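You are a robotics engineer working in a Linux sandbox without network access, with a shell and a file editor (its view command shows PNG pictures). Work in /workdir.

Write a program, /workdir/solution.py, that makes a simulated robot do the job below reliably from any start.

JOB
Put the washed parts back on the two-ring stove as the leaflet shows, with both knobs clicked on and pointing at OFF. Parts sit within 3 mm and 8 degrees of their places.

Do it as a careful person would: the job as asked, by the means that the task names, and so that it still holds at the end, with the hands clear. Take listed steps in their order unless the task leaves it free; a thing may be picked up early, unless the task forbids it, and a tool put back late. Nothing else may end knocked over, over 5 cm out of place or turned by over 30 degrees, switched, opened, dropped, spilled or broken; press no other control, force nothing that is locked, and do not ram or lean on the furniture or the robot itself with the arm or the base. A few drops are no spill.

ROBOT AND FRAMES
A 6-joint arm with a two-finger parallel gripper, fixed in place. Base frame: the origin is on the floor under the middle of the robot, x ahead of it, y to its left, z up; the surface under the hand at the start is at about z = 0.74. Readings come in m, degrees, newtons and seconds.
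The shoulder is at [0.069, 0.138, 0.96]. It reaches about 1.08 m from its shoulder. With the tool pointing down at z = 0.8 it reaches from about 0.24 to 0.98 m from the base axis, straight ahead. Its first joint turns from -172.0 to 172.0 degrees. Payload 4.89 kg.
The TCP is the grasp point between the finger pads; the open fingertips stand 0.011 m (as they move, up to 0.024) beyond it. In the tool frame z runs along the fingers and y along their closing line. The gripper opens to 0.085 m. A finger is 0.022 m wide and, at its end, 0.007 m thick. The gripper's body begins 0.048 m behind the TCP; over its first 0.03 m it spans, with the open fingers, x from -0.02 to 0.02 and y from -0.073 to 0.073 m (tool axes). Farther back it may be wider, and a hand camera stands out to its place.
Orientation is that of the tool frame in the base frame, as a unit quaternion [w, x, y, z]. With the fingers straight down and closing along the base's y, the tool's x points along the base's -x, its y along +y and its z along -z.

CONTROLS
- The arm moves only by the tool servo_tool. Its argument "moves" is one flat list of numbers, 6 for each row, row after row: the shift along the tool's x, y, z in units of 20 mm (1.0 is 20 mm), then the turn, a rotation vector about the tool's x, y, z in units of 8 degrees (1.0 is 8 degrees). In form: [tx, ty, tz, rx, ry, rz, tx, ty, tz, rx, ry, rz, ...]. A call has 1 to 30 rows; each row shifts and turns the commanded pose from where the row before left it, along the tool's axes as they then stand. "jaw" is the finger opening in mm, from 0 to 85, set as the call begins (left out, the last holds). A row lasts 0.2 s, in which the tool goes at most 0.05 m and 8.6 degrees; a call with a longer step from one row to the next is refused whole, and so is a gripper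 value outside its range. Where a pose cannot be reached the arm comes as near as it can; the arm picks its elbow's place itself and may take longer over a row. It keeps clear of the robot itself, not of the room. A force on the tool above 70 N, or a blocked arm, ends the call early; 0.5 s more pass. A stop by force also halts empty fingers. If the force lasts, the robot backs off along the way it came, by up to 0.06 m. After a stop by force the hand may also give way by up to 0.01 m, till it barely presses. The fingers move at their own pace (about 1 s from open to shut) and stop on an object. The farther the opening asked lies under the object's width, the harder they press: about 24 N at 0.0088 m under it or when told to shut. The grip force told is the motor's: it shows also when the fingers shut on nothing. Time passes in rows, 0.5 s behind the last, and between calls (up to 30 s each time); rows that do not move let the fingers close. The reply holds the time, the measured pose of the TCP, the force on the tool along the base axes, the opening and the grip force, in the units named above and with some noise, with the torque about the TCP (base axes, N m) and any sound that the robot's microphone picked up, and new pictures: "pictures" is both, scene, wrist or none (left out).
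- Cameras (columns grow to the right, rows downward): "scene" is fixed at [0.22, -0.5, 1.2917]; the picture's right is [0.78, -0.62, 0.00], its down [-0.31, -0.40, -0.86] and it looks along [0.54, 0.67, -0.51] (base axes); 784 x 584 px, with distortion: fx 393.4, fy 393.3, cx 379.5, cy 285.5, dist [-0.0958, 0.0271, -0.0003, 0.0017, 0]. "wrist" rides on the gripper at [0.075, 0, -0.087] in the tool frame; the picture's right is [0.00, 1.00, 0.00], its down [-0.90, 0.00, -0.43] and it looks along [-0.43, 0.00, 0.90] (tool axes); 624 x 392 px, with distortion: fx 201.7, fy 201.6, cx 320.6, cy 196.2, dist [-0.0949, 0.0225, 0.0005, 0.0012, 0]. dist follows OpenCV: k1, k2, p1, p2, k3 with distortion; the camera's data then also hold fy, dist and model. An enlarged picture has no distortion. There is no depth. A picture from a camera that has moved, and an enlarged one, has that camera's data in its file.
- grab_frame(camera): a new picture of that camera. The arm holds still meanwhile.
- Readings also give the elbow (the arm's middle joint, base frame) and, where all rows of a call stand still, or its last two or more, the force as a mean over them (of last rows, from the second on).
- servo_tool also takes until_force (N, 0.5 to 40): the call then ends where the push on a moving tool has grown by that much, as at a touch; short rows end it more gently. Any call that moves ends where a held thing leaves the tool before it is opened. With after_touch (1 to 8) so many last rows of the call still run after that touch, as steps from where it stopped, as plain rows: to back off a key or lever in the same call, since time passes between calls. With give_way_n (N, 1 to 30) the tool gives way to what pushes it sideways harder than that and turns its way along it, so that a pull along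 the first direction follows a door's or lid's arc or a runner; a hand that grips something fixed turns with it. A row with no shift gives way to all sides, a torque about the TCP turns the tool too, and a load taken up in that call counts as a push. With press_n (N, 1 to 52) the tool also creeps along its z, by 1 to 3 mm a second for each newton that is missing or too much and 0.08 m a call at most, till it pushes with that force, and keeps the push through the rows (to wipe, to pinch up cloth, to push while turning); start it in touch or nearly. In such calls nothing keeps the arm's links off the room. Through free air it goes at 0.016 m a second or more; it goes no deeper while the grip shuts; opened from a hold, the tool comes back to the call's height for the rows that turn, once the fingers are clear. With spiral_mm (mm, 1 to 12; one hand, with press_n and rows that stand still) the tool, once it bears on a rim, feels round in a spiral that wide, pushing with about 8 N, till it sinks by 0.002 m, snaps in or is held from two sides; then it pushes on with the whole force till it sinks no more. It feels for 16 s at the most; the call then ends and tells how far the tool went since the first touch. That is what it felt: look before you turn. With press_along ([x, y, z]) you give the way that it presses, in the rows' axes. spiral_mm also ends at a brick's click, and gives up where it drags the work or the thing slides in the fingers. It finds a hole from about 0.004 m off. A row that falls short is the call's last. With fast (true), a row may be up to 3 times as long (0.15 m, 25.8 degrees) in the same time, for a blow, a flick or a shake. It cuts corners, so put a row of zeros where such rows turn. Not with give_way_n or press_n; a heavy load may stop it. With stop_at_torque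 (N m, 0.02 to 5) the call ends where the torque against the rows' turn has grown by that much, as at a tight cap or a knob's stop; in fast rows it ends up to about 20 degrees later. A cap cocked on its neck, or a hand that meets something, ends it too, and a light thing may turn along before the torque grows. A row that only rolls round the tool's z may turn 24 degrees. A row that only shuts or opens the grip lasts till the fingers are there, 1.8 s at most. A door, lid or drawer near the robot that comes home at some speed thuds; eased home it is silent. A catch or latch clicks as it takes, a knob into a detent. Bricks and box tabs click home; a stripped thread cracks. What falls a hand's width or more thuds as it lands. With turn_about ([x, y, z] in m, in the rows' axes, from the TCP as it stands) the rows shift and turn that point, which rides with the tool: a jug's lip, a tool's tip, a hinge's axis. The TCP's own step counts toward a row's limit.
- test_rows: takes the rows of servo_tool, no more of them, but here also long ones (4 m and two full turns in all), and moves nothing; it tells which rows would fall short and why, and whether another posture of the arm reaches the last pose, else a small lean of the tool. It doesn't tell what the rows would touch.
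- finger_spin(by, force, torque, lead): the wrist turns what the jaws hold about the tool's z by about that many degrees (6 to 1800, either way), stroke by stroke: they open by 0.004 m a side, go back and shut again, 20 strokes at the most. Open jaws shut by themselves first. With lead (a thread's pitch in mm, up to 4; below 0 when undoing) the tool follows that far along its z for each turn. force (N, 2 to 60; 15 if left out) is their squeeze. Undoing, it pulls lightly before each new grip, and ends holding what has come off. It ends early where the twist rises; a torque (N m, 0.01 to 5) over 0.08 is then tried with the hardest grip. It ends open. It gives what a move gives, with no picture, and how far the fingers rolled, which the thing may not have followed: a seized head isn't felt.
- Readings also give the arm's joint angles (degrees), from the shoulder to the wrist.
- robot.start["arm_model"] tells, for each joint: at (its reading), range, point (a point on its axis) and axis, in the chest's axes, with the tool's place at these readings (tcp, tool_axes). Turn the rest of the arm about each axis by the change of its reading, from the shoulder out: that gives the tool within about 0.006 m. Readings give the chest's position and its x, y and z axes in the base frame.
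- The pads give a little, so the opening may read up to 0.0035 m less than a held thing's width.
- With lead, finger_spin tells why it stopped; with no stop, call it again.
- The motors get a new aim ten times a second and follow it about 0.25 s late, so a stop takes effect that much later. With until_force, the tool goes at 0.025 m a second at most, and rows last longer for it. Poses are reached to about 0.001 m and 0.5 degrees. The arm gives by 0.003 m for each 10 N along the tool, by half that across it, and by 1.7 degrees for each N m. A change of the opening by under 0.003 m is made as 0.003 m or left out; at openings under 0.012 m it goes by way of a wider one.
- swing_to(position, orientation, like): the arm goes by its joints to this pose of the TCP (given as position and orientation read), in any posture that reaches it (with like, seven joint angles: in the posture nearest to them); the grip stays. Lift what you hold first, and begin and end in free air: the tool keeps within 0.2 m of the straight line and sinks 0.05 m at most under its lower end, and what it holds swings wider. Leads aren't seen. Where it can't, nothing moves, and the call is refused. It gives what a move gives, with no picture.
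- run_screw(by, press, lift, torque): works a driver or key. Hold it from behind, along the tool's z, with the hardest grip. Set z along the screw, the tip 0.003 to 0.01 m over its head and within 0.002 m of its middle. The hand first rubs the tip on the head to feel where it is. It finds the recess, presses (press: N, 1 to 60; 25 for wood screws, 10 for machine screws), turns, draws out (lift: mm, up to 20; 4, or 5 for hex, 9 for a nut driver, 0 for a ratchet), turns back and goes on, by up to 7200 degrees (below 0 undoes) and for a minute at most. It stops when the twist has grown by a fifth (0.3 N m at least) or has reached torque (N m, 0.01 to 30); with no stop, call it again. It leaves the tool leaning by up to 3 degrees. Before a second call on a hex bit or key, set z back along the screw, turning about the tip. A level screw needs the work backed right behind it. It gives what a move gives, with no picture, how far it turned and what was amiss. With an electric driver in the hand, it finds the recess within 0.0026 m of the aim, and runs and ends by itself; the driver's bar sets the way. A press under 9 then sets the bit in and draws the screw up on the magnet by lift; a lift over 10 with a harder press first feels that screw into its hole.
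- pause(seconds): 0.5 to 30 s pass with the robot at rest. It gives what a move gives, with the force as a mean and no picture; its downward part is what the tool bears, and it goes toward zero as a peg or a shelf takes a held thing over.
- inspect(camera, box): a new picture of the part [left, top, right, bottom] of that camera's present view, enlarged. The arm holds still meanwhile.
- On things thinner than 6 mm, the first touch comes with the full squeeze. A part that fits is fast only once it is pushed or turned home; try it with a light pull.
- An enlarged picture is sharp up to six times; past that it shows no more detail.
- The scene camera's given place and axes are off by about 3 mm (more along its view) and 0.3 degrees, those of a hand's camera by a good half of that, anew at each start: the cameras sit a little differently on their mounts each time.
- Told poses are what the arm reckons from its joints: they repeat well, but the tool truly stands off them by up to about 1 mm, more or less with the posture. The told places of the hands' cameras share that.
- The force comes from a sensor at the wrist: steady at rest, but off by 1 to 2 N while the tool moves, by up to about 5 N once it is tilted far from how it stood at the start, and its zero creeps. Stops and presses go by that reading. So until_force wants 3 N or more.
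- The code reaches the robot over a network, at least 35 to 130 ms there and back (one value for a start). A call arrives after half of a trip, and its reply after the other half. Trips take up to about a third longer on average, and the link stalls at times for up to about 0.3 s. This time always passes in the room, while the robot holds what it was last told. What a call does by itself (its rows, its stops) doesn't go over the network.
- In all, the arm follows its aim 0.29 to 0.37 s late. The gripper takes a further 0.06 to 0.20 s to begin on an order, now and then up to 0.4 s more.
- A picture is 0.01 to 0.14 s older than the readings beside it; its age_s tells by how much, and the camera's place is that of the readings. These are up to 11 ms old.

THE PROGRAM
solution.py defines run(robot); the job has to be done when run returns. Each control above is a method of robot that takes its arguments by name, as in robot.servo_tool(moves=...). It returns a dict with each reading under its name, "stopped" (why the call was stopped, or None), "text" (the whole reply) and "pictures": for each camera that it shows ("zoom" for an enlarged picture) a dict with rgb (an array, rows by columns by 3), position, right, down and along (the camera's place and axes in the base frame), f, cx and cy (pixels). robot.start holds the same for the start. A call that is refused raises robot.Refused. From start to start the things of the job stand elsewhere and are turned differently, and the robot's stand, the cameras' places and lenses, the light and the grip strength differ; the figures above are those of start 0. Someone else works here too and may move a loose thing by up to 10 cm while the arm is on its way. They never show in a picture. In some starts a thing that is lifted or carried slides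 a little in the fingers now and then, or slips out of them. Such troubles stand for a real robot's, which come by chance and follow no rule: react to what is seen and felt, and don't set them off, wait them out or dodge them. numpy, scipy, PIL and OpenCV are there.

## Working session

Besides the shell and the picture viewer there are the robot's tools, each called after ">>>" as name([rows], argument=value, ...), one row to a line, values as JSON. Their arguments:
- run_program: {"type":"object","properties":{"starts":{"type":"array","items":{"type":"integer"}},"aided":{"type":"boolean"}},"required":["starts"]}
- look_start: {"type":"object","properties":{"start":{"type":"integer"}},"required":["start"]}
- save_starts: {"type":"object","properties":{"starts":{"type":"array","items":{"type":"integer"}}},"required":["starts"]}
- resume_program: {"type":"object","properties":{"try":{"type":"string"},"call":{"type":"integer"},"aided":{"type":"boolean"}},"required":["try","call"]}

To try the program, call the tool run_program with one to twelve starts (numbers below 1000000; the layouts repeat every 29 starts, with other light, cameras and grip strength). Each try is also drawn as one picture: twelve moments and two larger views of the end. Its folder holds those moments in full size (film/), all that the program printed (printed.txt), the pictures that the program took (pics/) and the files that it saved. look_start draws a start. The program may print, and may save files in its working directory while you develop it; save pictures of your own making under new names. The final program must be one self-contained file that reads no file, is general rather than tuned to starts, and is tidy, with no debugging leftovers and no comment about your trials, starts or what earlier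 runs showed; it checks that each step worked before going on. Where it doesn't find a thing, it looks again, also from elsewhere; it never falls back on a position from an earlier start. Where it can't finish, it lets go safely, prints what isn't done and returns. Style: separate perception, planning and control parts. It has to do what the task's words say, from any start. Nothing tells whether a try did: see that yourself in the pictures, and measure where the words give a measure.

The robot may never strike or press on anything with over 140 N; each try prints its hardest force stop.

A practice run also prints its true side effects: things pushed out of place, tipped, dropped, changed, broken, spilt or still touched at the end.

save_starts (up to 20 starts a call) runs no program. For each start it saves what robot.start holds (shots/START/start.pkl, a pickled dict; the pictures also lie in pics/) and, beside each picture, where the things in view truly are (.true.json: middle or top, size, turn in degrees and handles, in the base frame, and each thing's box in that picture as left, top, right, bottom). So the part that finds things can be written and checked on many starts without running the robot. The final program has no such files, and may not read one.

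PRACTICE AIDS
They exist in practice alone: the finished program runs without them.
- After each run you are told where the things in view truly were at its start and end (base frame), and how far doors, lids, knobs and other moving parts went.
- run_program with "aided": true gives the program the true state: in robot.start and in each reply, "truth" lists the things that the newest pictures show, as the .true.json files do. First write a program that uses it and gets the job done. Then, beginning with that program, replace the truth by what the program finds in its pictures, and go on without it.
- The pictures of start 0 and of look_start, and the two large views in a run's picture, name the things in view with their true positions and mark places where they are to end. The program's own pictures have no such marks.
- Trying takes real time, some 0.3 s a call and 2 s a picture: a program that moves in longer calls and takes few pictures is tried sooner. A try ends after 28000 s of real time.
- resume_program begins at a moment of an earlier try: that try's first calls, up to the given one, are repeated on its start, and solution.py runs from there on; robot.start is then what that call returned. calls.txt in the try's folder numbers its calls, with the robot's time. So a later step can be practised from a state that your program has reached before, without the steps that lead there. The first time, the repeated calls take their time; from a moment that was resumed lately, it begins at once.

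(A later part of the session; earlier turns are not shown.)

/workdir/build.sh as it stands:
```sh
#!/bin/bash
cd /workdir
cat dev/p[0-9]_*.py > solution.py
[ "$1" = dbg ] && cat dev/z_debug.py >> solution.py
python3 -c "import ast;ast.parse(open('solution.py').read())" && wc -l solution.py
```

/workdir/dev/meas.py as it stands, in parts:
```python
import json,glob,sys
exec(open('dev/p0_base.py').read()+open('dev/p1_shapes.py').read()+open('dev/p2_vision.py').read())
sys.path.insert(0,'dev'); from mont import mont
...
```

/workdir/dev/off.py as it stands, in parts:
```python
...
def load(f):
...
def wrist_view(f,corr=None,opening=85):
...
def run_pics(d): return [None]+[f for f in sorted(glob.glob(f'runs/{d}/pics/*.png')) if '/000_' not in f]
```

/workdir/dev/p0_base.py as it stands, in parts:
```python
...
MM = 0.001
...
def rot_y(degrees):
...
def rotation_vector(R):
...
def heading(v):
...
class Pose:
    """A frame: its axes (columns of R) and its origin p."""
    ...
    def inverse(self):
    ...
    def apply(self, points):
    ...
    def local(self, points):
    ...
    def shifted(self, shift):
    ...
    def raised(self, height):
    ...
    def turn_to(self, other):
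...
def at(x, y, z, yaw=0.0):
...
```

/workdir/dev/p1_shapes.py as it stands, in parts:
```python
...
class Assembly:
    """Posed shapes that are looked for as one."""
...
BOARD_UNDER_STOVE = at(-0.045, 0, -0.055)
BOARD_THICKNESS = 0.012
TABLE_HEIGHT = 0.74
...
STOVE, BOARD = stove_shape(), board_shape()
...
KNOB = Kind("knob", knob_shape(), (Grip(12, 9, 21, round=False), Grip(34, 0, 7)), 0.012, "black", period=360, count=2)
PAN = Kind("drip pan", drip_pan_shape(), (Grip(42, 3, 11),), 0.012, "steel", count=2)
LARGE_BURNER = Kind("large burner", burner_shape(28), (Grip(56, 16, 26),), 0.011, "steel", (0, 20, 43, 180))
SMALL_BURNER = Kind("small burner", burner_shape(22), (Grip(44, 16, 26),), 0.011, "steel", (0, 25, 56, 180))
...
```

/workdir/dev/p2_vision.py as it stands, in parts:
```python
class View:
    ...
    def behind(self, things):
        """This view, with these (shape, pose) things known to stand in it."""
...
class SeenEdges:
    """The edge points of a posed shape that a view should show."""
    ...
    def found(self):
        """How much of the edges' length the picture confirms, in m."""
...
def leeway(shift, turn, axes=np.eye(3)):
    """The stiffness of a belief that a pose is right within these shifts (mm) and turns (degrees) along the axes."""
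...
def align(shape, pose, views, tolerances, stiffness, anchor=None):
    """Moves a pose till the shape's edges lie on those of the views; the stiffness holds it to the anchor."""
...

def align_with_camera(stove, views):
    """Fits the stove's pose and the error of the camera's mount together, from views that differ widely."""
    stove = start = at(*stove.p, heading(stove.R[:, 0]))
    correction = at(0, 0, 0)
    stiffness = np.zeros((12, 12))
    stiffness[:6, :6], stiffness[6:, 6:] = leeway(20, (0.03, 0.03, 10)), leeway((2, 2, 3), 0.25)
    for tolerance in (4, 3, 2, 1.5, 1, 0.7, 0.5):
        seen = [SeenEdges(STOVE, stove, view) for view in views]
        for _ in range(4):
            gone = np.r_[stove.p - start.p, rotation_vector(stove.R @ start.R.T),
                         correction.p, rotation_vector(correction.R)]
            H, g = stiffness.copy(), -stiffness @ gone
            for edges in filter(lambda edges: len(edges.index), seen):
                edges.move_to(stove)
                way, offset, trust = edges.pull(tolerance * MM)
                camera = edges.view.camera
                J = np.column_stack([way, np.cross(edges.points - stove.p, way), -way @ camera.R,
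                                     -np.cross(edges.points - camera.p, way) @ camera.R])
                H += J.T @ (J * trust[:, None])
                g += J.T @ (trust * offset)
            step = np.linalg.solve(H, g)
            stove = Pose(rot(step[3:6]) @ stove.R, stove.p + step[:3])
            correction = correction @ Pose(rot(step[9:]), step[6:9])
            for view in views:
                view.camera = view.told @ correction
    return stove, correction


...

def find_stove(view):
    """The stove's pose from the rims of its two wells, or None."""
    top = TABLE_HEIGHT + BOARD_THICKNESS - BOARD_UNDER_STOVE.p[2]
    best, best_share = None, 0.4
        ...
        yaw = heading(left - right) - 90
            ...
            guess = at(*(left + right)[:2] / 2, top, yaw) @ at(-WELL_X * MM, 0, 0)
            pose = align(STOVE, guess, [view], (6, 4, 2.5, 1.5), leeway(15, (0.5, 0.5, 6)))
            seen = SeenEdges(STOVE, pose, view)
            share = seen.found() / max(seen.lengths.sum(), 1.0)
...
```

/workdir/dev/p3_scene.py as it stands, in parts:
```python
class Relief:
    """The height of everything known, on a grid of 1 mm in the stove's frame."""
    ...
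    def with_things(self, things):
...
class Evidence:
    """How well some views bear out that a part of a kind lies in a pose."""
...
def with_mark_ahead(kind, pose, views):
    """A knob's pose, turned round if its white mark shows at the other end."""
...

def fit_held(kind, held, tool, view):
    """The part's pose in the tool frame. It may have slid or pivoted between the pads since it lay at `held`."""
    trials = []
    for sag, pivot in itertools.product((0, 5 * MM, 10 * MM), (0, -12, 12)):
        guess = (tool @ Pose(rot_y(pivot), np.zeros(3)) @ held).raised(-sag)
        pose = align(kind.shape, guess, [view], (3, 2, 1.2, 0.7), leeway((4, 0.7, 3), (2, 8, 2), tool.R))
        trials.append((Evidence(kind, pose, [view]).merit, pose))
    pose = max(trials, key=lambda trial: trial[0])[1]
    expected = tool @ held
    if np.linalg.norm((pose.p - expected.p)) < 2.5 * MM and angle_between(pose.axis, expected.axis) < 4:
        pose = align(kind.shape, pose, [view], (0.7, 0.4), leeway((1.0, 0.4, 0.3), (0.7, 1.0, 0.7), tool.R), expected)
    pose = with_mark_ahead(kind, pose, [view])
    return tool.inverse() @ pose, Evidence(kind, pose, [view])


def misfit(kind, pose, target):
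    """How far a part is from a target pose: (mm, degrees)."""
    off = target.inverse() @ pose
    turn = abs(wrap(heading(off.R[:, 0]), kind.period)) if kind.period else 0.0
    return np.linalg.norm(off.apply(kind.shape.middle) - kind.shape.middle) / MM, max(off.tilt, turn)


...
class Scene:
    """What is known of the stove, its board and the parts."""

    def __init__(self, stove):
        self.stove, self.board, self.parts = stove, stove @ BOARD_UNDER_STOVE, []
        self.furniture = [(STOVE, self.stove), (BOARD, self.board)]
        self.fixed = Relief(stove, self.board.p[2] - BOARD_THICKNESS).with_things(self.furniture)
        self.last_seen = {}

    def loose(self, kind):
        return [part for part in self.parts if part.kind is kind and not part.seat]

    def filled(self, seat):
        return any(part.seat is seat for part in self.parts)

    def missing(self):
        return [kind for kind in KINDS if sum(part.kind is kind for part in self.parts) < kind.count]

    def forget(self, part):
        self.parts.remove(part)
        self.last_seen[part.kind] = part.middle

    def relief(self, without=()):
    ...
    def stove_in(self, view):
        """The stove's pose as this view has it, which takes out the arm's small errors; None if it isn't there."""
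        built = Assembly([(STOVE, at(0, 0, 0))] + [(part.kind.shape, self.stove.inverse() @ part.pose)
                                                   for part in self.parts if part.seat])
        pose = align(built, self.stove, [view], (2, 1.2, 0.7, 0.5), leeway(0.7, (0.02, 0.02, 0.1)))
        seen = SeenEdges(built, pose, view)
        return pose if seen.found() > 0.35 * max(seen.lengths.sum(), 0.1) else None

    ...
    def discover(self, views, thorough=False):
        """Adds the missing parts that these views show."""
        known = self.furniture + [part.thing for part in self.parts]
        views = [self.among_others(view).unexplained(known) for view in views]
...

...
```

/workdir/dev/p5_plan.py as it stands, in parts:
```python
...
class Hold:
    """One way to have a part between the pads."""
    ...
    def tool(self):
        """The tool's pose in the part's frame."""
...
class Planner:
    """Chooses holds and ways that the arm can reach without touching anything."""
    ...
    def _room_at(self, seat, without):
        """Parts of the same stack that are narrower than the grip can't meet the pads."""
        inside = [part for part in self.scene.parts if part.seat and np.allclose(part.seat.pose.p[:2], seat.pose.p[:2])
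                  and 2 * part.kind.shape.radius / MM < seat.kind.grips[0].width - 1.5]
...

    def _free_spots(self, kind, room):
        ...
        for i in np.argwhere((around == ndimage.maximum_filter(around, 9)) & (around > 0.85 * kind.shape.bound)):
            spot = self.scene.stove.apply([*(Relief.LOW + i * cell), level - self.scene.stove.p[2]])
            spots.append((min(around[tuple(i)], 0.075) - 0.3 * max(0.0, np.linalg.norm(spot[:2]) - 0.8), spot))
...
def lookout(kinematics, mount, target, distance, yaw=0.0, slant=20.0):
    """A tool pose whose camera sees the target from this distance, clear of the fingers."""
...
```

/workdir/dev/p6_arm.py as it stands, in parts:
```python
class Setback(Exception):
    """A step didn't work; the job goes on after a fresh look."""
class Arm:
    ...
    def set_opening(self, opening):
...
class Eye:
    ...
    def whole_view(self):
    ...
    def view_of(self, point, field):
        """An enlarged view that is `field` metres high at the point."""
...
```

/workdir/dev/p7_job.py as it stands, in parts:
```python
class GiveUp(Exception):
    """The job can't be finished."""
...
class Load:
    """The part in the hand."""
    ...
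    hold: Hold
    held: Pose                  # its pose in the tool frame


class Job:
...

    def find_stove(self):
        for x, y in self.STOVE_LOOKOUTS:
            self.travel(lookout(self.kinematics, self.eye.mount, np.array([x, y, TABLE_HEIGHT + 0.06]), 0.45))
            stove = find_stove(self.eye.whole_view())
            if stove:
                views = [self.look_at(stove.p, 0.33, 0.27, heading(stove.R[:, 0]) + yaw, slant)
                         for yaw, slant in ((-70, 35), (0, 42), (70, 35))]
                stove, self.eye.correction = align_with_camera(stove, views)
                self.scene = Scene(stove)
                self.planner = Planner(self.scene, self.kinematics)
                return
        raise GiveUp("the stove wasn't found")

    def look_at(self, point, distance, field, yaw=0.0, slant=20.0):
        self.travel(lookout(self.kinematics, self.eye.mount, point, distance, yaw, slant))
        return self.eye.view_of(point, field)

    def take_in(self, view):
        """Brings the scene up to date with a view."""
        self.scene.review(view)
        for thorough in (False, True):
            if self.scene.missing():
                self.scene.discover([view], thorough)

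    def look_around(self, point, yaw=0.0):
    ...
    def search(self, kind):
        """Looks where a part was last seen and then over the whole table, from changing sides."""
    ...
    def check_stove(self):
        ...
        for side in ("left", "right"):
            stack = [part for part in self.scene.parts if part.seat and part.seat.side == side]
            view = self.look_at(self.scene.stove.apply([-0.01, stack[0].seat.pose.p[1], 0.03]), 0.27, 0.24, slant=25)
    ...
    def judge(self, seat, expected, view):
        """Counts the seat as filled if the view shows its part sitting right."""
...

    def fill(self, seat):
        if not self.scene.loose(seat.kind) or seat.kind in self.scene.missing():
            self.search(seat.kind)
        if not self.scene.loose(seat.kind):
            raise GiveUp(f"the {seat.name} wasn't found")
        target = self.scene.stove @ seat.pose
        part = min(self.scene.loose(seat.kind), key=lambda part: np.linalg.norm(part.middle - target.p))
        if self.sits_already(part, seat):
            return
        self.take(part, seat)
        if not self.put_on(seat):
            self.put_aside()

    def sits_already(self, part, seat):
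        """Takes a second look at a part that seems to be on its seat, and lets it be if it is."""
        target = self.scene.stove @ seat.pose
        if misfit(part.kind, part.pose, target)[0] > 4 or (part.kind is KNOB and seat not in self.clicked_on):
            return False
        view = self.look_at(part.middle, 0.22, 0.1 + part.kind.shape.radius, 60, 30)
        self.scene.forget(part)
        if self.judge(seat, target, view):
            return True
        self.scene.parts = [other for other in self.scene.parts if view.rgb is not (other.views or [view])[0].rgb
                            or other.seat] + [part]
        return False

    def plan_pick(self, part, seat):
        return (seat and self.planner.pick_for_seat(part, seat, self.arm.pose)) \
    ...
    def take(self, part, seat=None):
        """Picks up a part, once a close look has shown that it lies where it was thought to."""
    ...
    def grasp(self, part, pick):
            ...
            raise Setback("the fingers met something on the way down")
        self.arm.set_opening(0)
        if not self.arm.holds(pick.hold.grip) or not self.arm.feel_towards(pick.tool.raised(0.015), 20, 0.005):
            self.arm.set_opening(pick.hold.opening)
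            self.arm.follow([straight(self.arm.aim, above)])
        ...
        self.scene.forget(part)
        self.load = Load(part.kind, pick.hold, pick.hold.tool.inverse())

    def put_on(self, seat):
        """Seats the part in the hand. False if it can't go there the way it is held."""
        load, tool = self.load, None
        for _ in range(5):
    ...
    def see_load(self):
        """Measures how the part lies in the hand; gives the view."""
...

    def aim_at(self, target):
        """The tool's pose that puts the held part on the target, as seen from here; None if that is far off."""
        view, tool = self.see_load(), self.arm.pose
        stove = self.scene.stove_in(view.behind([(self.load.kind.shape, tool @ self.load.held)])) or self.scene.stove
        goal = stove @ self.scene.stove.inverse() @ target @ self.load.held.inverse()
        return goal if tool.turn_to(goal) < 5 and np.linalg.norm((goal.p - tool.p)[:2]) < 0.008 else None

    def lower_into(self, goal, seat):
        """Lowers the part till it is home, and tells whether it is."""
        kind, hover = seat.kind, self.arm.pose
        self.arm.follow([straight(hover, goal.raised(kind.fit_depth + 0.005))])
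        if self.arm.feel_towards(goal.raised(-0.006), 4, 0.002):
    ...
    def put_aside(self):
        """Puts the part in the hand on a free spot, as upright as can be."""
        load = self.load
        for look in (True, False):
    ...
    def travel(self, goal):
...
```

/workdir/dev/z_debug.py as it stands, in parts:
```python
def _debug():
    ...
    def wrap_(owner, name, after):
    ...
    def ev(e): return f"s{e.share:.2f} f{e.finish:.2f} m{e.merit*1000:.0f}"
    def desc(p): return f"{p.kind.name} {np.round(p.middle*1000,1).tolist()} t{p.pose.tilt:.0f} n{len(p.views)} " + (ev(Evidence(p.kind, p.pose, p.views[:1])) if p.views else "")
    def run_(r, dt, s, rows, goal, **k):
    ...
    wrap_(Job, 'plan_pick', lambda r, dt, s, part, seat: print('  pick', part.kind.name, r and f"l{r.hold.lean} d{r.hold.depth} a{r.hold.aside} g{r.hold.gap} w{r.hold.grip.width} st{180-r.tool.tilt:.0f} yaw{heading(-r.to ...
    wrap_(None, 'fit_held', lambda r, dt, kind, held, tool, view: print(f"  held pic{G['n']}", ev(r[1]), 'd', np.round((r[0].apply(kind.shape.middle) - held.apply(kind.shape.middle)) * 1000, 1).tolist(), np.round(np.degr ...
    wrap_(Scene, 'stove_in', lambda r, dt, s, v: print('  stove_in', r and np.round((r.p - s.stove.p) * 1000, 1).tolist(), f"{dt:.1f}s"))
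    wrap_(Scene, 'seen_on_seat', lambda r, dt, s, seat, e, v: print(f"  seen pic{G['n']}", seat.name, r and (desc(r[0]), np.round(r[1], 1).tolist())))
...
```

```bash
cd /workdir && cat > dev/sub.py <<'EOF'
def sub(f,a,b):
    s=open(f).read(); assert s.count(a)==1,(f,a,s.count(a)); open(f,'w').write(s.replace(a,b))
def between(f,a,b,new):
    s=open(f).read(); assert s.count(a)==1,(f,a,s.count(a)); i=s.index(a); j=s.index(b,i+1); open(f,'w').write(s[:i]+new+s[j:])
EOF
python3 - <<'EOF'
exec(open('dev/sub.py').read())
between('dev/p3_scene.py','def fit_held(','def misfit(','''def fit_held(kind, held, tool, view):
    """(the part's pose in the tool frame, the evidence). It may have slid or pivoted since it lay at `held`."""
    def trial(guess, tolerances, shift, turn):
        pose = align(kind.shape, guess, [view], tolerances, leeway(shift, turn, tool.R))
        return with_mark_ahead(kind, pose, [view]), Evidence(kind, pose, [view])

    expected = tool @ held
    pose, evidence = trial(expected, (1.2, 0.7, 0.4), (1.0, 0.6, 0.3), (0.7, 0.7, 0.7))
    stayed = evidence.convincing and np.less(misfit(kind, pose, expected), (1.6, 3)).all()
    best = (1.2 if stayed else 0.9) * evidence.merit
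    for sag, pivot in itertools.product(range(0, 13, 3), range(-16, 17, 8)):
        guess = (tool @ Pose(rot_y(pivot), np.zeros(3)) @ held).raised(-sag * MM)
        moved = trial(guess, (1.5, 1.0, 0.6), (1.0, 0.6, 1.5), (1.0, 2.0, 1.0))
        merit = moved[1].merit * (1 - abs(pivot) / 160)
        if merit > best:
            best, (pose, evidence) = merit, moved
    return tool.inverse() @ pose, evidence


''')
sub('dev/p7_job.py','''        self.arm.set_opening(0)
''','''        self.arm.set_opening(0)
        held = pick.hold.tool.inverse().shifted(self.arm.pose.local(pick.tool.p) * [1, 0, 1])
''')
sub('dev/p7_job.py','Load(part.kind, pick.hold, pick.hold.tool.inverse())','Load(part.kind, pick.hold, held)')
sub('dev/p7_job.py','load, tool = self.load, None','load = self.load')
between('dev/p7_job.py','    def sits_already(','    def plan_pick(','''    def sits_already(self, part, seat):
        """Takes a second look at a part that seems to be on its seat, and lets it be if it is."""
        target = self.scene.stove @ seat.pose
        if misfit(part.kind, part.pose, target)[0] > 4 or (part.kind is KNOB and seat not in self.clicked_on):
            return False
        view = self.look_at(part.middle, 0.22, 0.1 + part.kind.shape.radius, 60, 30)
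        self.scene.forget(part)
        if not self.judge(seat, target, view) and not self.scene.loose(part.kind):
            raise Setback("the part is no longer where it was")
        return True

''')
EOF
cat > dev/t_held.py <<'EOF'
exec(open('dev/off.py').read())
P=run_pics('012_start3')
corr=Pose(np.eye(3),np.array([-0.7,1.3,0.9])*MM)
for kind,d,ns in ((KNOB,6,(11,14,15,23,24,29)),(PAN,2,(32,35)),(LARGE_BURNER,10,(38,)),(SMALL_BURNER,9,(41,))):
  hold=Hold(kind.grips[0],0,0,d,0,9)
  for n in ns:
    v=wrist_view(P[n],corr,int(hold.grip.width)); tool=v.told@MOUNT.inverse()
    held=hold.tool.inverse()
    for dz in (0,-3,-7):
        t=time.time()
        h,e=fit_held(kind,held.shifted([0,0,dz*MM]),tool,v)
        print(n,dz,f"m{e.merit*1000:.0f} s{e.share:.2f} {np.round((h.apply(kind.shape.middle)-held.apply(kind.shape.middle))*1000,1)} {np.degrees(rotation_vector(h.R@held.R.T))[1]:.0f} {time.time()-t:.1f}s")
EOF
python3 dev/t_held.py
```

```text
11 0 m87 s0.73 [-1.3  0.7 -0.1] -0 0.4s
11 -3 m107 s0.78 [-2.3  0.6  1.3] -4 0.3s
11 -7 m106 s0.77 [-1.9  0.6  0.7] -5 0.3s
14 0 m82 s0.70 [-0.6  0.7 -0. ] -0 0.4s
14 -3 m88 s0.73 [ 0.2  0.6 -1.5] -0 0.3s
14 -7 m87 s0.73 [-0.9  0.6  0.6] -0 0.3s
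15 0 m93 s0.74 [-0.7  0.6 -0. ] 0 0.4s
15 -3 m90 s0.75 [ 0.6  0.6 -3. ] 0 0.3s
15 -7 m103 s0.76 [-1.7  0.6  1.8] 1 0.3s
23 0 m94 s0.75 [0.7 0.7 0. ] -0 0.4s
23 -3 m103 s0.75 [ 1.1  0.6 -0.9] 0 0.3s
23 -7 m102 s0.75 [ 0.7  0.6 -0.1] 0 0.3s
24 0 m97 s0.76 [0.7 0.7 0. ] 0 0.4s
24 -3 m110 s0.79 [0.3 0.6 0.6] 1 0.3s
24 -7 m108 s0.78 [-0.7  0.6  2.4] 1 0.3s
29 0 m103 s0.78 [0.9 0.7 0. ] -0 0.4s
29 -3 m102 s0.77 [0.7 0.6 0.4] -0 0.3s
29 -7 m106 s0.76 [ 0.9  0.6 -0. ] -0 0.3s
32 0 m317 s0.72 [ 0.5  0.6 -0.2] 0 0.7s
32 -3 m324 s0.73 [ 0.6  0.6 -0.5] 1 0.6s
32 -7 m326 s0.73 [ 0.4  0.5 -0.2] 0 0.6s
35 0 m350 s0.76 [ 0.2  0.6 -0.1] -0 0.7s
35 -3 m355 s0.77 [0.1 0.6 0.3] -0 0.6s
35 -7 m354 s0.77 [0.1 0.6 0.2] -0 0.6s
38 0 m274 s0.76 [0.1 0.7 0.2] 1 0.6s
38 -3 m279 s0.76 [-0.4  0.7  1. ] 0 0.5s
38 -7 m276 s0.75 [-0.3  0.7  0.8] 0 0.6s
41 0 m184 s0.74 [-0.2  0.6  0. ] 0 0.5s
41 -3 m188 s0.75 [ 0.3  0.6 -0.7] 1 0.4s
41 -7 m189 s0.76 [ 0.5  0.6 -0.9] 1 0.5s
```

```bash
cd /workdir && grep -c "stove_in None" runs/012_start3/printed.txt; sed -n 150,300p runs/012_start3/printed.txt | cut -c1-170
```

```text
0
  lower goal [802.0, 43.1, 841.5]
    . 387s {'until_force': 4} stopped in row 12: touch [] [802.6, 43.0, 841.3] [1.5, 0.8, 0.2] w 0.0437
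    . 388s {'jaw': 62.0}  [] [802.6, 43.1, 841.3] [1.1, 0.6, -0.1] w 0.062
  stove_in [-0.5, 0.6, 0.2] 0.1s
  seen pic42 right small burner ('small burner [802.9, 43.8, 823.4] t1 n1 s0.79 f1.00 m240', [0.2, 0.8])
right small burner: seated
  pick large flame ring l0 d4.5 a0 g9 w56 st0 yaw31 1.5s
    . 394s {'jaw': 74.0}  [] [802.2, 43.1, 910.9] [0.6, 0.0, -1.2] w 0.0741
  review pic43 large flame ring [581.1, 538.9, 757.8] t0 n3 s0.87 f1.00 m372 moved 0.1/0.0
  pick large flame ring l0 d4.5 a0 g9 w56 st0 yaw37 0.9s
    . 406s {'jaw': 0.0}  [] [581.4, 538.3, 772.6] [0.4, -0.2, -0.1] w 0.0561
  held pic44 s0.81 f0.99 m280 d [-0.1, 0.1, -0.2] [0.0, -0.4, 0.0] 0.3s
  stove_in [0.0, 0.1, 0.7] 0.1s
  lower goal [803.2, 219.0, 855.7]
    . 419s {'until_force': 4} stopped in row 9: touch [] [803.6, 218.6, 854.7] [0.9, -0.6, -0.1] w 0.0561
    . 420s {'jaw': 74.0}  [] [803.6, 218.6, 854.8] [0.7, -0.1, -0.3] w 0.0741
  stove_in [0.2, 0.4, 0.1] 0.1s
  seen pic45 left large flame ring ('large flame ring [803.5, 218.8, 839.7] t1 n1 s0.83 f0.89 m270', [0.5, 0.8])
left large flame ring: seated
  pick small flame ring l0 d4.5 a0 g9 w44 st0 yaw-62 1.2s
    . 425s {'jaw': 62.0}  [] [803.7, 218.5, 924.3] [0.5, -0.3, -0.5] w 0.062
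  review pic46 small flame ring [827.8, -348.4, 745.7] t0 n2 s0.82 f0.99 m249 moved 0.5/0.0
  pick small flame ring l0 d4.5 a0 g9 w44 st0 yaw-61 0.8s
    . 438s {'jaw': 0.0}  [] [827.6, -348.9, 763.2] [0.4, 0.8, -0.3] w 0.044
  held pic47 s0.83 f1.00 m221 d [-0.5, 0.3, -0.1] [-0.0, 0.0, 0.0] 0.2s
  stove_in [-0.6, 0.1, 0.3] 0.1s
  lower goal [802.0, 43.1, 857.6]
    . 449s {'until_force': 4} stopped in row 8: touch [] [801.6, 43.0, 857.2] [1.0, -0.8, -0.7] w 0.044
    . 450s {'jaw': 62.0}  [] [801.6, 43.1, 857.2] [1.1, -0.8, -0.7] w 0.062
  stove_in [-0.6, 0.3, -0.1] 0.1s
  seen pic48 right small flame ring ('small flame ring [802.4, 43.5, 839.5] t0 n1 s0.80 f0.98 m212', [0.3, 0.4])
right small flame ring: seated
  pick large cover l0 d6.75 a0 g9 w58 st0 yaw-5 0.8s
    . 455s {'jaw': 76.0}  [] [801.5, 43.1, 927.2] [1.3, 0.1, -0.8] w 0.076
  review pic49 large cover [605.5, 295.6, 757.7] t0 n3 s0.65 f1.00 m127 moved 0.1/0.0
  pick large cover l0 d6.75 a0 g9 w58 st0 yaw-2 0.5s
    . 466s {'jaw': 0.0}  [] [606.3, 295.4, 772.6] [0.4, -0.2, -0.6] w 0.0577
  held pic50 s0.74 f1.00 m145 d [0.8, 0.3, -0.1] [-0.0, -0.4, -0.0] 0.2s
  stove_in [-0.1, 0.0, 0.0] 0.1s
  lower goal [804.1, 218.7, 861.7]
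    . 477s {'until_force': 4} stopped in row 9: touch [] [803.7, 218.6, 861.4] [0.0, 1.2, -0.4] w 0.0577
    . 479s {'jaw': 76.0}  [] [803.7, 218.6, 861.4] [0.0, 1.0, -0.8] w 0.0763
  stove_in [-0.1, 0.1, -0.1] 0.1s
  seen pic51 left large cover ('large cover [802.6, 219.0, 846.7] t1 n1 s0.70 f1.00 m153', [0.7, 1.2])
left large cover: seated
  pick small cover l0 d6.75 a0 g9 w46 st0 yaw-32 0.9s
    . 483s {'jaw': 64.0}  [] [804.0, 218.4, 931.2] [0.2, 0.6, -0.2] w 0.0645
  review pic52 small cover [574.6, -42.5, 757.6] t0 n3 s0.59 f1.00 m84 moved 0.2/0.0
  pick small cover l0 d6.75 a0 g9 w46 st0 yaw-32 0.6s
    . 495s {'jaw': 0.0}  [] [575.0, -42.3, 775.2] [-0.1, -0.2, -0.8] w 0.0453
  held pic53 s0.73 f1.00 m114 d [0.3, 0.4, -0.0] [0.1, 0.4, -0.0] 0.2s
  stove_in [-0.8, 0.3, 0.3] 0.1s
  lower goal [802.5, 42.9, 864.3]
    . 506s {'until_force': 4} stopped in row 8: touch [] [803.2, 43.4, 864.1] [0.6, -1.1, -0.1] w 0.0453
    . 508s {'jaw': 64.0}  [] [803.2, 43.4, 864.1] [0.5, -0.5, -0.1] w 0.0639
  stove_in [-0.5, 0.3, -0.2] 0.1s
  seen pic54 right small cover ('small cover [802.8, 43.8, 846.5] t1 n1 s0.77 f1.00 m154', [0.5, 0.7])
right small cover: seated
  pick pan support l-5 d5.0 a0 g9 w6 st5 yaw-37 0.6s
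    . 512s {'jaw': 24.0}  [] [802.1, 43.2, 934.2] [0.5, 0.4, -0.8] w 0.0236
  review pic55 pan support [835.0, 458.7, 780.6] t0 n2 s0.78 f1.00 m940 moved 0.2/0.1
  pick pan support l-5 d5.0 a0 g9 w6 st5 yaw-37 0.1s
    . 523s {'jaw': 0.0}  [] [859.9, 439.9, 825.4] [0.7, -0.1, 0.2] w 0.0059
  held pic56 s0.79 f0.99 m869 d [0.2, 0.3, -0.7] [-0.2, -0.1, -0.0] 0.4s
  stove_in [-0.7, -0.0, -0.1] 0.3s
  lower goal [824.9, 196.4, 879.9]
    . 535s {'until_force': 4} stopped in row 8: touch [] [824.6, 195.9, 880.2] [0.2, -0.9, -3.3] w 0.0059
    . 536s {'jaw': 24.0}  [] [824.6, 195.9, 880.2] [0.4, -1.2, -0.8] w 0.0239
  stove_in [-0.7, -0.3, -0.4] 0.3s
  seen pic57 left pan support ('pan support [803.2, 218.2, 835.3] t0 n1 s0.74 f1.00 m733', [0.7, 0.1])
left pan support: seated
  pick pan support l0 d6.0 a0 g9 w6 st0 yaw-58 0.1s
  review pic58 pan support [856.5, -192.8, 780.6] t0 n2 s0.78 f1.00 m959 moved 0.5/0.1
  pick pan support l0 d6.0 a0 g9 w6 st0 yaw-58 0.1s
    . 550s {'jaw': 0.0}  [] [874.0, -220.7, 824.7] [-0.4, 0.0, 0.0] w 0.0059
  held pic59 s0.81 f0.99 m963 d [-0.4, 0.2, -0.3] [-0.1, 0.1, -0.1] 0.4s
  stove_in [-0.7, 0.4, 0.2] 0.2s
  lower goal [825.3, 20.3, 879.7]
    . 562s {'until_force': 4} stopped in row 8: touch [] [825.8, 19.9, 880.0] [1.1, 0.1, -2.0] w 0.0059
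    . 563s {'jaw': 24.0}  [] [825.7, 19.9, 880.0] [0.7, -0.1, -0.4] w 0.0239
  stove_in [-0.7, 0.3, -0.3] 0.2s
  seen pic60 right pan support ('pan support [803.7, 43.1, 835.0] t0 n1 s0.79 f1.00 m835', [1.4, 0.2])
right pan support: seated
  pick trivet l0 d8.0 a0 g9 w60 st0 yaw-22 0.8s
    . 568s {'jaw': 78.0}  [] [825.6, 20.1, 950.3] [0.2, 0.1, -0.9] w 0.0781
  review pic61 trivet [605.5, 130.7, 758.3] t0 n3 s0.85 f0.90 m222 moved 0.3/0.0
  pick trivet l0 d8.0 a0 g9 w60 st0 yaw-21 0.5s
    . 580s {'jaw': 0.0}  [] [605.9, 130.6, 772.0] [0.2, -0.1, -0.1] w 0.0592
  held pic62 s0.83 f1.00 m201 d [-0.2, 0.1, -0.2] [-0.1, -0.2, -0.0] 0.2s
  stove_in [-0.3, 0.2, 0.3] 0.3s
  lower goal [802.8, 43.2, 880.4]
    . 591s {'until_force': 4} stopped in row 9: touch [] [803.1, 43.1, 879.7] [0.7, 0.0, -0.2] w 0.0592
    . 593s {'jaw': 78.0}  [] [803.1, 43.1, 879.7] [0.5, -0.2, -0.4] w 0.0781
  stove_in [0.3, 0.5, 0.2] 0.2s
  seen pic63 right trivet ('trivet [803.1, 43.5, 866.3] t0 n1 s0.68 f1.00 m159', [0.4, 0.3])
right trivet: seated
  stove_in [0.0, -0.3, -0.5] 0.7s
  seen pic64 left knob ('knob [694.7, 219.3, 819.5] t1 n1 s0.74 f1.00 m115', [0.8, 1.8])
  stove_in [0.0, -0.3, -0.4] 0.6s
  seen pic64 left large cover ('large cover [802.6, 218.9, 846.2] t1 n1 s0.56 f1.00 m62', [0.8, 1.4])
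  stove_in [-0.0, -0.2, -0.4] 0.5s
  seen pic64 left pan support ('pan support [803.2, 218.5, 835.3] t0 n1 s0.73 f0.98 m767', [0.3, 0.3])
  stove_in [0.0, 0.5, -0.1] 0.7s
  seen pic65 right knob ('knob [694.4, 43.8, 819.8] t1 n1 s0.82 f1.00 m140', [0.7, 1.3])
  stove_in [-0.1, 0.6, -0.3] 0.5s
  seen pic65 right pan support ('pan support [804.1, 43.4, 835.1] t0 n1 s0.67 f0.99 m539', [1.2, 0.1])
  stove_in [-0.0, 0.6, -0.1] 0.6s
  seen pic65 right trivet ('trivet [802.8, 43.3, 866.1] t0 n1 s0.81 f1.00 m213', [0.4, 0.1])
All parts are back on the stove.
```

```bash
cd /workdir && python3 - <<'EOF'
exec(open('dev/sub.py').read())
V='dev/p2_vision.py'; S='dev/p3_scene.py'; J='dev/p7_job.py'; PL='dev/p5_plan.py'
sub(V,'def align_with_camera(stove, views):','def align_with_camera(shape, stove, views):')
sub(V,'seen = [SeenEdges(STOVE, stove, view) for view in views]','seen = [SeenEdges(shape, stove, view) for view in views]')
sub(V,'''def find_stove(view):
    """The stove's pose from the rims of its two wells, or None."""''','''def find_stove(shape, view):
    """The pose of the stove, whose present shape is given, from the rims of its two wells; or None."""''')
sub(V,'''align(STOVE, guess, [view], (6, 4, 2.5, 1.5), leeway(15, (0.5, 0.5, 6)))
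            seen = SeenEdges(STOVE, pose, view)''','''align(shape, guess, [view], (6, 4, 2.5, 1.5), leeway(15, (0.5, 0.5, 6)))
            seen = SeenEdges(shape, pose, view)''')
between(S,'''    def __init__(self, stove):
        self.stove, self.board''','    def loose(','''    def __init__(self, stove):
        self.stove, self.board, self.parts, self.last_seen = stove, stove @ BOARD_UNDER_STOVE, [], {}
        self.bare = Relief(stove, self.board.p[2] - BOARD_THICKNESS).with_things([(BOARD, self.board)])
        self.fixed = self.bare.with_things([(STOVE, stove)])

    def move_stove(self, stove):
        for part in self.seated():
            part.pose = stove @ self.stove.inverse() @ part.pose
        self.stove, self.fixed = stove, self.bare.with_things([(STOVE, stove)])

    def seated(self):
        return [part for part in self.parts if part.seat]

    def built(self):
        """The stove with the parts that sit on it, as one shape."""
        return Assembly([(STOVE, at(0, 0, 0))] + [(part.kind.shape, self.stove.inverse() @ part.pose)
                                                  for part in self.seated()])

''')
sub(S,'''        built = Assembly([(STOVE, at(0, 0, 0))] + [(part.kind.shape, self.stove.inverse() @ part.pose)
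                                                   for part in self.parts if part.seat])
        pose = align(built''','''        built = self.built()
        pose = align(built''')
sub(S,'''        return pose if seen.found() > 0.35 * max(seen.lengths.sum(), 0.1) else None''',
'''        there = seen.found() > 0.4 * max(seen.lengths.sum(), 0.1) and np.linalg.norm(pose.p - self.stove.p) < 3 * MM
        return pose if there else None''')
sub(S,'known = self.furniture + [part.thing','known = [(STOVE, self.stove), (BOARD, self.board)] + [part.thing')
sub(PL,'spot = self.scene.stove.apply([*(Relief.LOW + i * cell), level - self.scene.stove.p[2]])',
       'spot = np.r_[room.relief.frame.apply([*(Relief.LOW + i * cell), 0])[:2], level]')
sub(PL,'''inside = [part for part in self.scene.parts if part.seat and np.allclose(''','''inside = [part for part in self.scene.seated() if np.allclose(''')
between(J,'    def find_stove(self):','    def look_at(','''    def find_stove(self):
        """Finds the stove, at first or after it has been moved, and the error of the camera's mount with it."""
        shape = self.scene.built() if self.scene else STOVE
        places = ([self.scene.stove.p[:2]] if self.scene else []) + list(self.STOVE_LOOKOUTS)
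        for x, y in places:
            self.travel(lookout(self.kinematics, self.eye.mount, np.array([x, y, TABLE_HEIGHT + 0.06]), 0.45))
            stove = find_stove(shape, self.past_load(self.eye.whole_view()))
            if stove:
                break
        else:
            raise GiveUp("the stove wasn't found")
        views = [self.look_at(stove.p, 0.33, 0.27, heading(stove.R[:, 0]) + yaw, slant)
                 for yaw, slant in ((-70, 35), (0, 42), (70, 35))]
        stove, self.eye.correction = align_with_camera(shape, stove, views)
        if self.scene:
            self.scene.move_stove(stove)
        else:
            self.scene = Scene(stove)
            self.planner = Planner(self.scene, self.kinematics)

    def past_load(self, view):
        return view.behind([(self.load.kind.shape, self.arm.pose @ self.load.held)]) if self.load else view

''')
sub(J,'''        return self.eye.view_of(point, field)
''','''        return self.past_load(self.eye.view_of(point, field))
''')
between(J,'    def fill(self, seat):','    def plan_pick(','''    def fill(self, seat):
        part, target = self.part_for(seat), self.scene.stove @ seat.pose
        if misfit(part.kind, part.pose, target)[0] < 4 and (part.kind is not KNOB or seat in self.clicked_on):
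            view = self.look_at(part.middle, 0.22, 0.1 + part.kind.shape.radius, 60, 30)
            self.scene.forget(part)
            if self.judge(seat, target, view):
                return
            part = self.part_for(seat)
        self.take(part, seat)
        if not self.put_on(seat):
            self.put_aside()

    def part_for(self, seat):
        """The nearest loose part of the seat's kind."""
        if seat.kind in self.scene.missing():
            self.search(seat.kind)
        if not self.scene.loose(seat.kind):
            raise GiveUp(f"the {seat.name} wasn't found")
        target = self.scene.stove @ seat.pose
        return min(self.scene.loose(seat.kind), key=lambda part: np.linalg.norm(part.middle - target.p))

''')
between(J,'    def aim_at(self, target):','    def lower_into(','''    def aim_at(self, target):
        """The tool's pose that puts the held part on the target, as seen from here; None if that is far off."""
        view, tool = self.see_load(), self.arm.pose
        stove = self.scene.stove_in(self.past_load(view))
        if not stove and not self.load.stove_sought:
            self.load.stove_sought = True
            return self.find_stove()
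        goal = (stove or self.scene.stove) @ self.scene.stove.inverse() @ target @ self.load.held.inverse()
        return goal if tool.turn_to(goal) < 5 and np.linalg.norm((goal.p - tool.p)[:2]) < 0.008 else None

''')
sub(J,'''    held: Pose                  # its pose in the tool frame
''','''    held: Pose                  # its pose in the tool frame
    stove_sought: bool = False
''')
sub(J,'''            stack = [part for part in self.scene.parts if part.seat and part.seat.side == side]''','''            stack = [part for part in self.scene.seated() if part.seat.side == side]''')
D='dev/z_debug.py'
sub(D,'''    wrap_(Scene, 'stove_in', lambda r, dt, s, v: print('  stove_in', r and np.round((r.p - s.stove.p) * 1000, 1).tolist(), f"{dt:.1f}s"))''',
'''    def sin(r, dt, s, v):
        e = SeenEdges(s.built(), r or s.stove, v)
        print('  stove_in', r and np.round((r.p - s.stove.p) * 1000, 1).tolist(), f"s{e.found()/max(e.lengths.sum(),1e-3):.2f} L{e.lengths.sum():.2f}")
    wrap_(Scene, 'stove_in', sin)
    TN = {'large cover': 'large burner cover', 'small cover': 'small burner cover', 'trivet': 'coffee pot trivet', 'knob': 'gas knob'}
    def truth_of(kind, p):
        T = [t for t in G.get('truth') or [] if t.get('name') == TN.get(kind.name, kind.name) and 'centre' in t]
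        if not T: return ''
        t = min(T, key=lambda t: np.linalg.norm(np.array(t['centre']) - p))
        return f" TRUE-EST {np.round((np.array(t['centre']) - p) * 1000, 1).tolist()} t{t.get('tilt')} y{t.get('yaw')}"
    class Spy:
        def __init__(s, robot): s._r = robot
        def __getattr__(s, n):
            a = getattr(s._r, n)
            if n not in ('inspect', 'grab_frame'): return a
            def call(**k):
                r = a(**k); t = r.get('truth'); G['truth'] = t.get('things') if isinstance(t, dict) else t; return r
            return call
    orig_run = run
    globals()['run'] = lambda robot: orig_run(Spy(robot))''')
sub(D,'''+ (ev(Evidence(p.kind, p.pose, p.views[:1])) if p.views else "")''','''+ (ev(Evidence(p.kind, p.pose, p.views[:1])) if p.views else "") + truth_of(p.kind, p.middle)''')
sub(D,'''np.round(np.degrees(rotation_vector(r[0].R @ held.R.T)), 1).tolist(), f"{dt:.1f}s"))''','''np.round(np.degrees(rotation_vector(r[0].R @ held.R.T)), 1).tolist(), f"t{(tool @ r[0]).tilt:.0f}", truth_of(kind, (tool @ r[0]).apply(kind.shape.middle))))''')
EOF
sed -i 's/find_stove(v)/find_stove(STOVE,v)/; s/align_with_camera(s/align_with_camera(STOVE,s/' dev/t_stove.py; grep -n "find_stove\|align_with" dev/t_*.py; ./build.sh dbg && python3 -c "import solution" && python3 - <<'EOF'
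import json,glob
# format of truth in aided replies
print(open('runs/010_start3/printed.txt').read()[:600])
EOF
```

```text
dev/t_stove.py:4:    t=time.time(); S=find_stove(wrist_view(F[2])); t1=time.time()
dev/t_stove.py:7:    S2,c=align_with_camera(S,V)
1823 solution.py
gas knob 0.0121 [0.4, 0.4, -0.4] ['mean force: [0.25, 0.23, -0.33]']
  lifted 0.0121 [0.3, 0.7, -1.9] [-0.11, 0.06, 0.0]
   (array([ 0.5 ,  0.3 , 19.95]), array([ 0.11, -0.23,  0.11]))
   STOP stopped in row 13: the force on the tool changed by as much as was asked; the commanded pose now lies on the r
  touch (array([0.1 , 0.3 , 1.55]), array([ 0.11, -0.23,  0.11])) [0.8, 0.7, 0.5] [-0.11, 0.12, 0.02] []
  press 8 (array([0.5 , 0.4 , 1.35]), array([ 0.11, -0.23,  0.11])) [0.0, 0.3, 6.6] ['mean force: [-0.33, 0.3, 6.97]']
  press 14 (array([0.5 , 0.3 , 1.25]), array([ 0.  , -0.23,  0.11])) [-2
```

```bash
cd /workdir && sed -i 's/find_stove(wrist_view(F\[2\]))/find_stove(STOVE,wrist_view(F[2]))/; s/align_with_camera(S,V)/align_with_camera(STOVE,S,V)/' dev/t_stove.py && ls /tmp/cal*.pkl; timeout 500 python3 dev/t_survey.py 0 1 5 6 11 17 2>&1 | grep -i "knob\|missing\|Error\|==" | cut -c1-200 | head -50
```

```text
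/tmp/cal0.pkl
/tmp/cal1.pkl
/tmp/cal11.pkl
/tmp/cal17.pkl
/tmp/cal5.pkl
/tmp/cal6.pkl
start 0 time 12.0 349 missing []
start 1 time 10.4 309 missing []
start 5 time 12.2 389 missing []
start 6 time 10.7 355 missing []
   false: ['knob m35 s0.47 f1.00 t11', 'knob m29 s0.45 f1.00 t9', 'small cover m27 s0.48 f0.99 t29']
start 11 time 10.7 358 missing []
   false: ['small burner m18 s0.58 f0.46 t59', 'small burner m12 s0.48 f0.59 t60', 'knob m10 s0.43 f0.84 t10']
start 17 time 10.8 349 missing []
```

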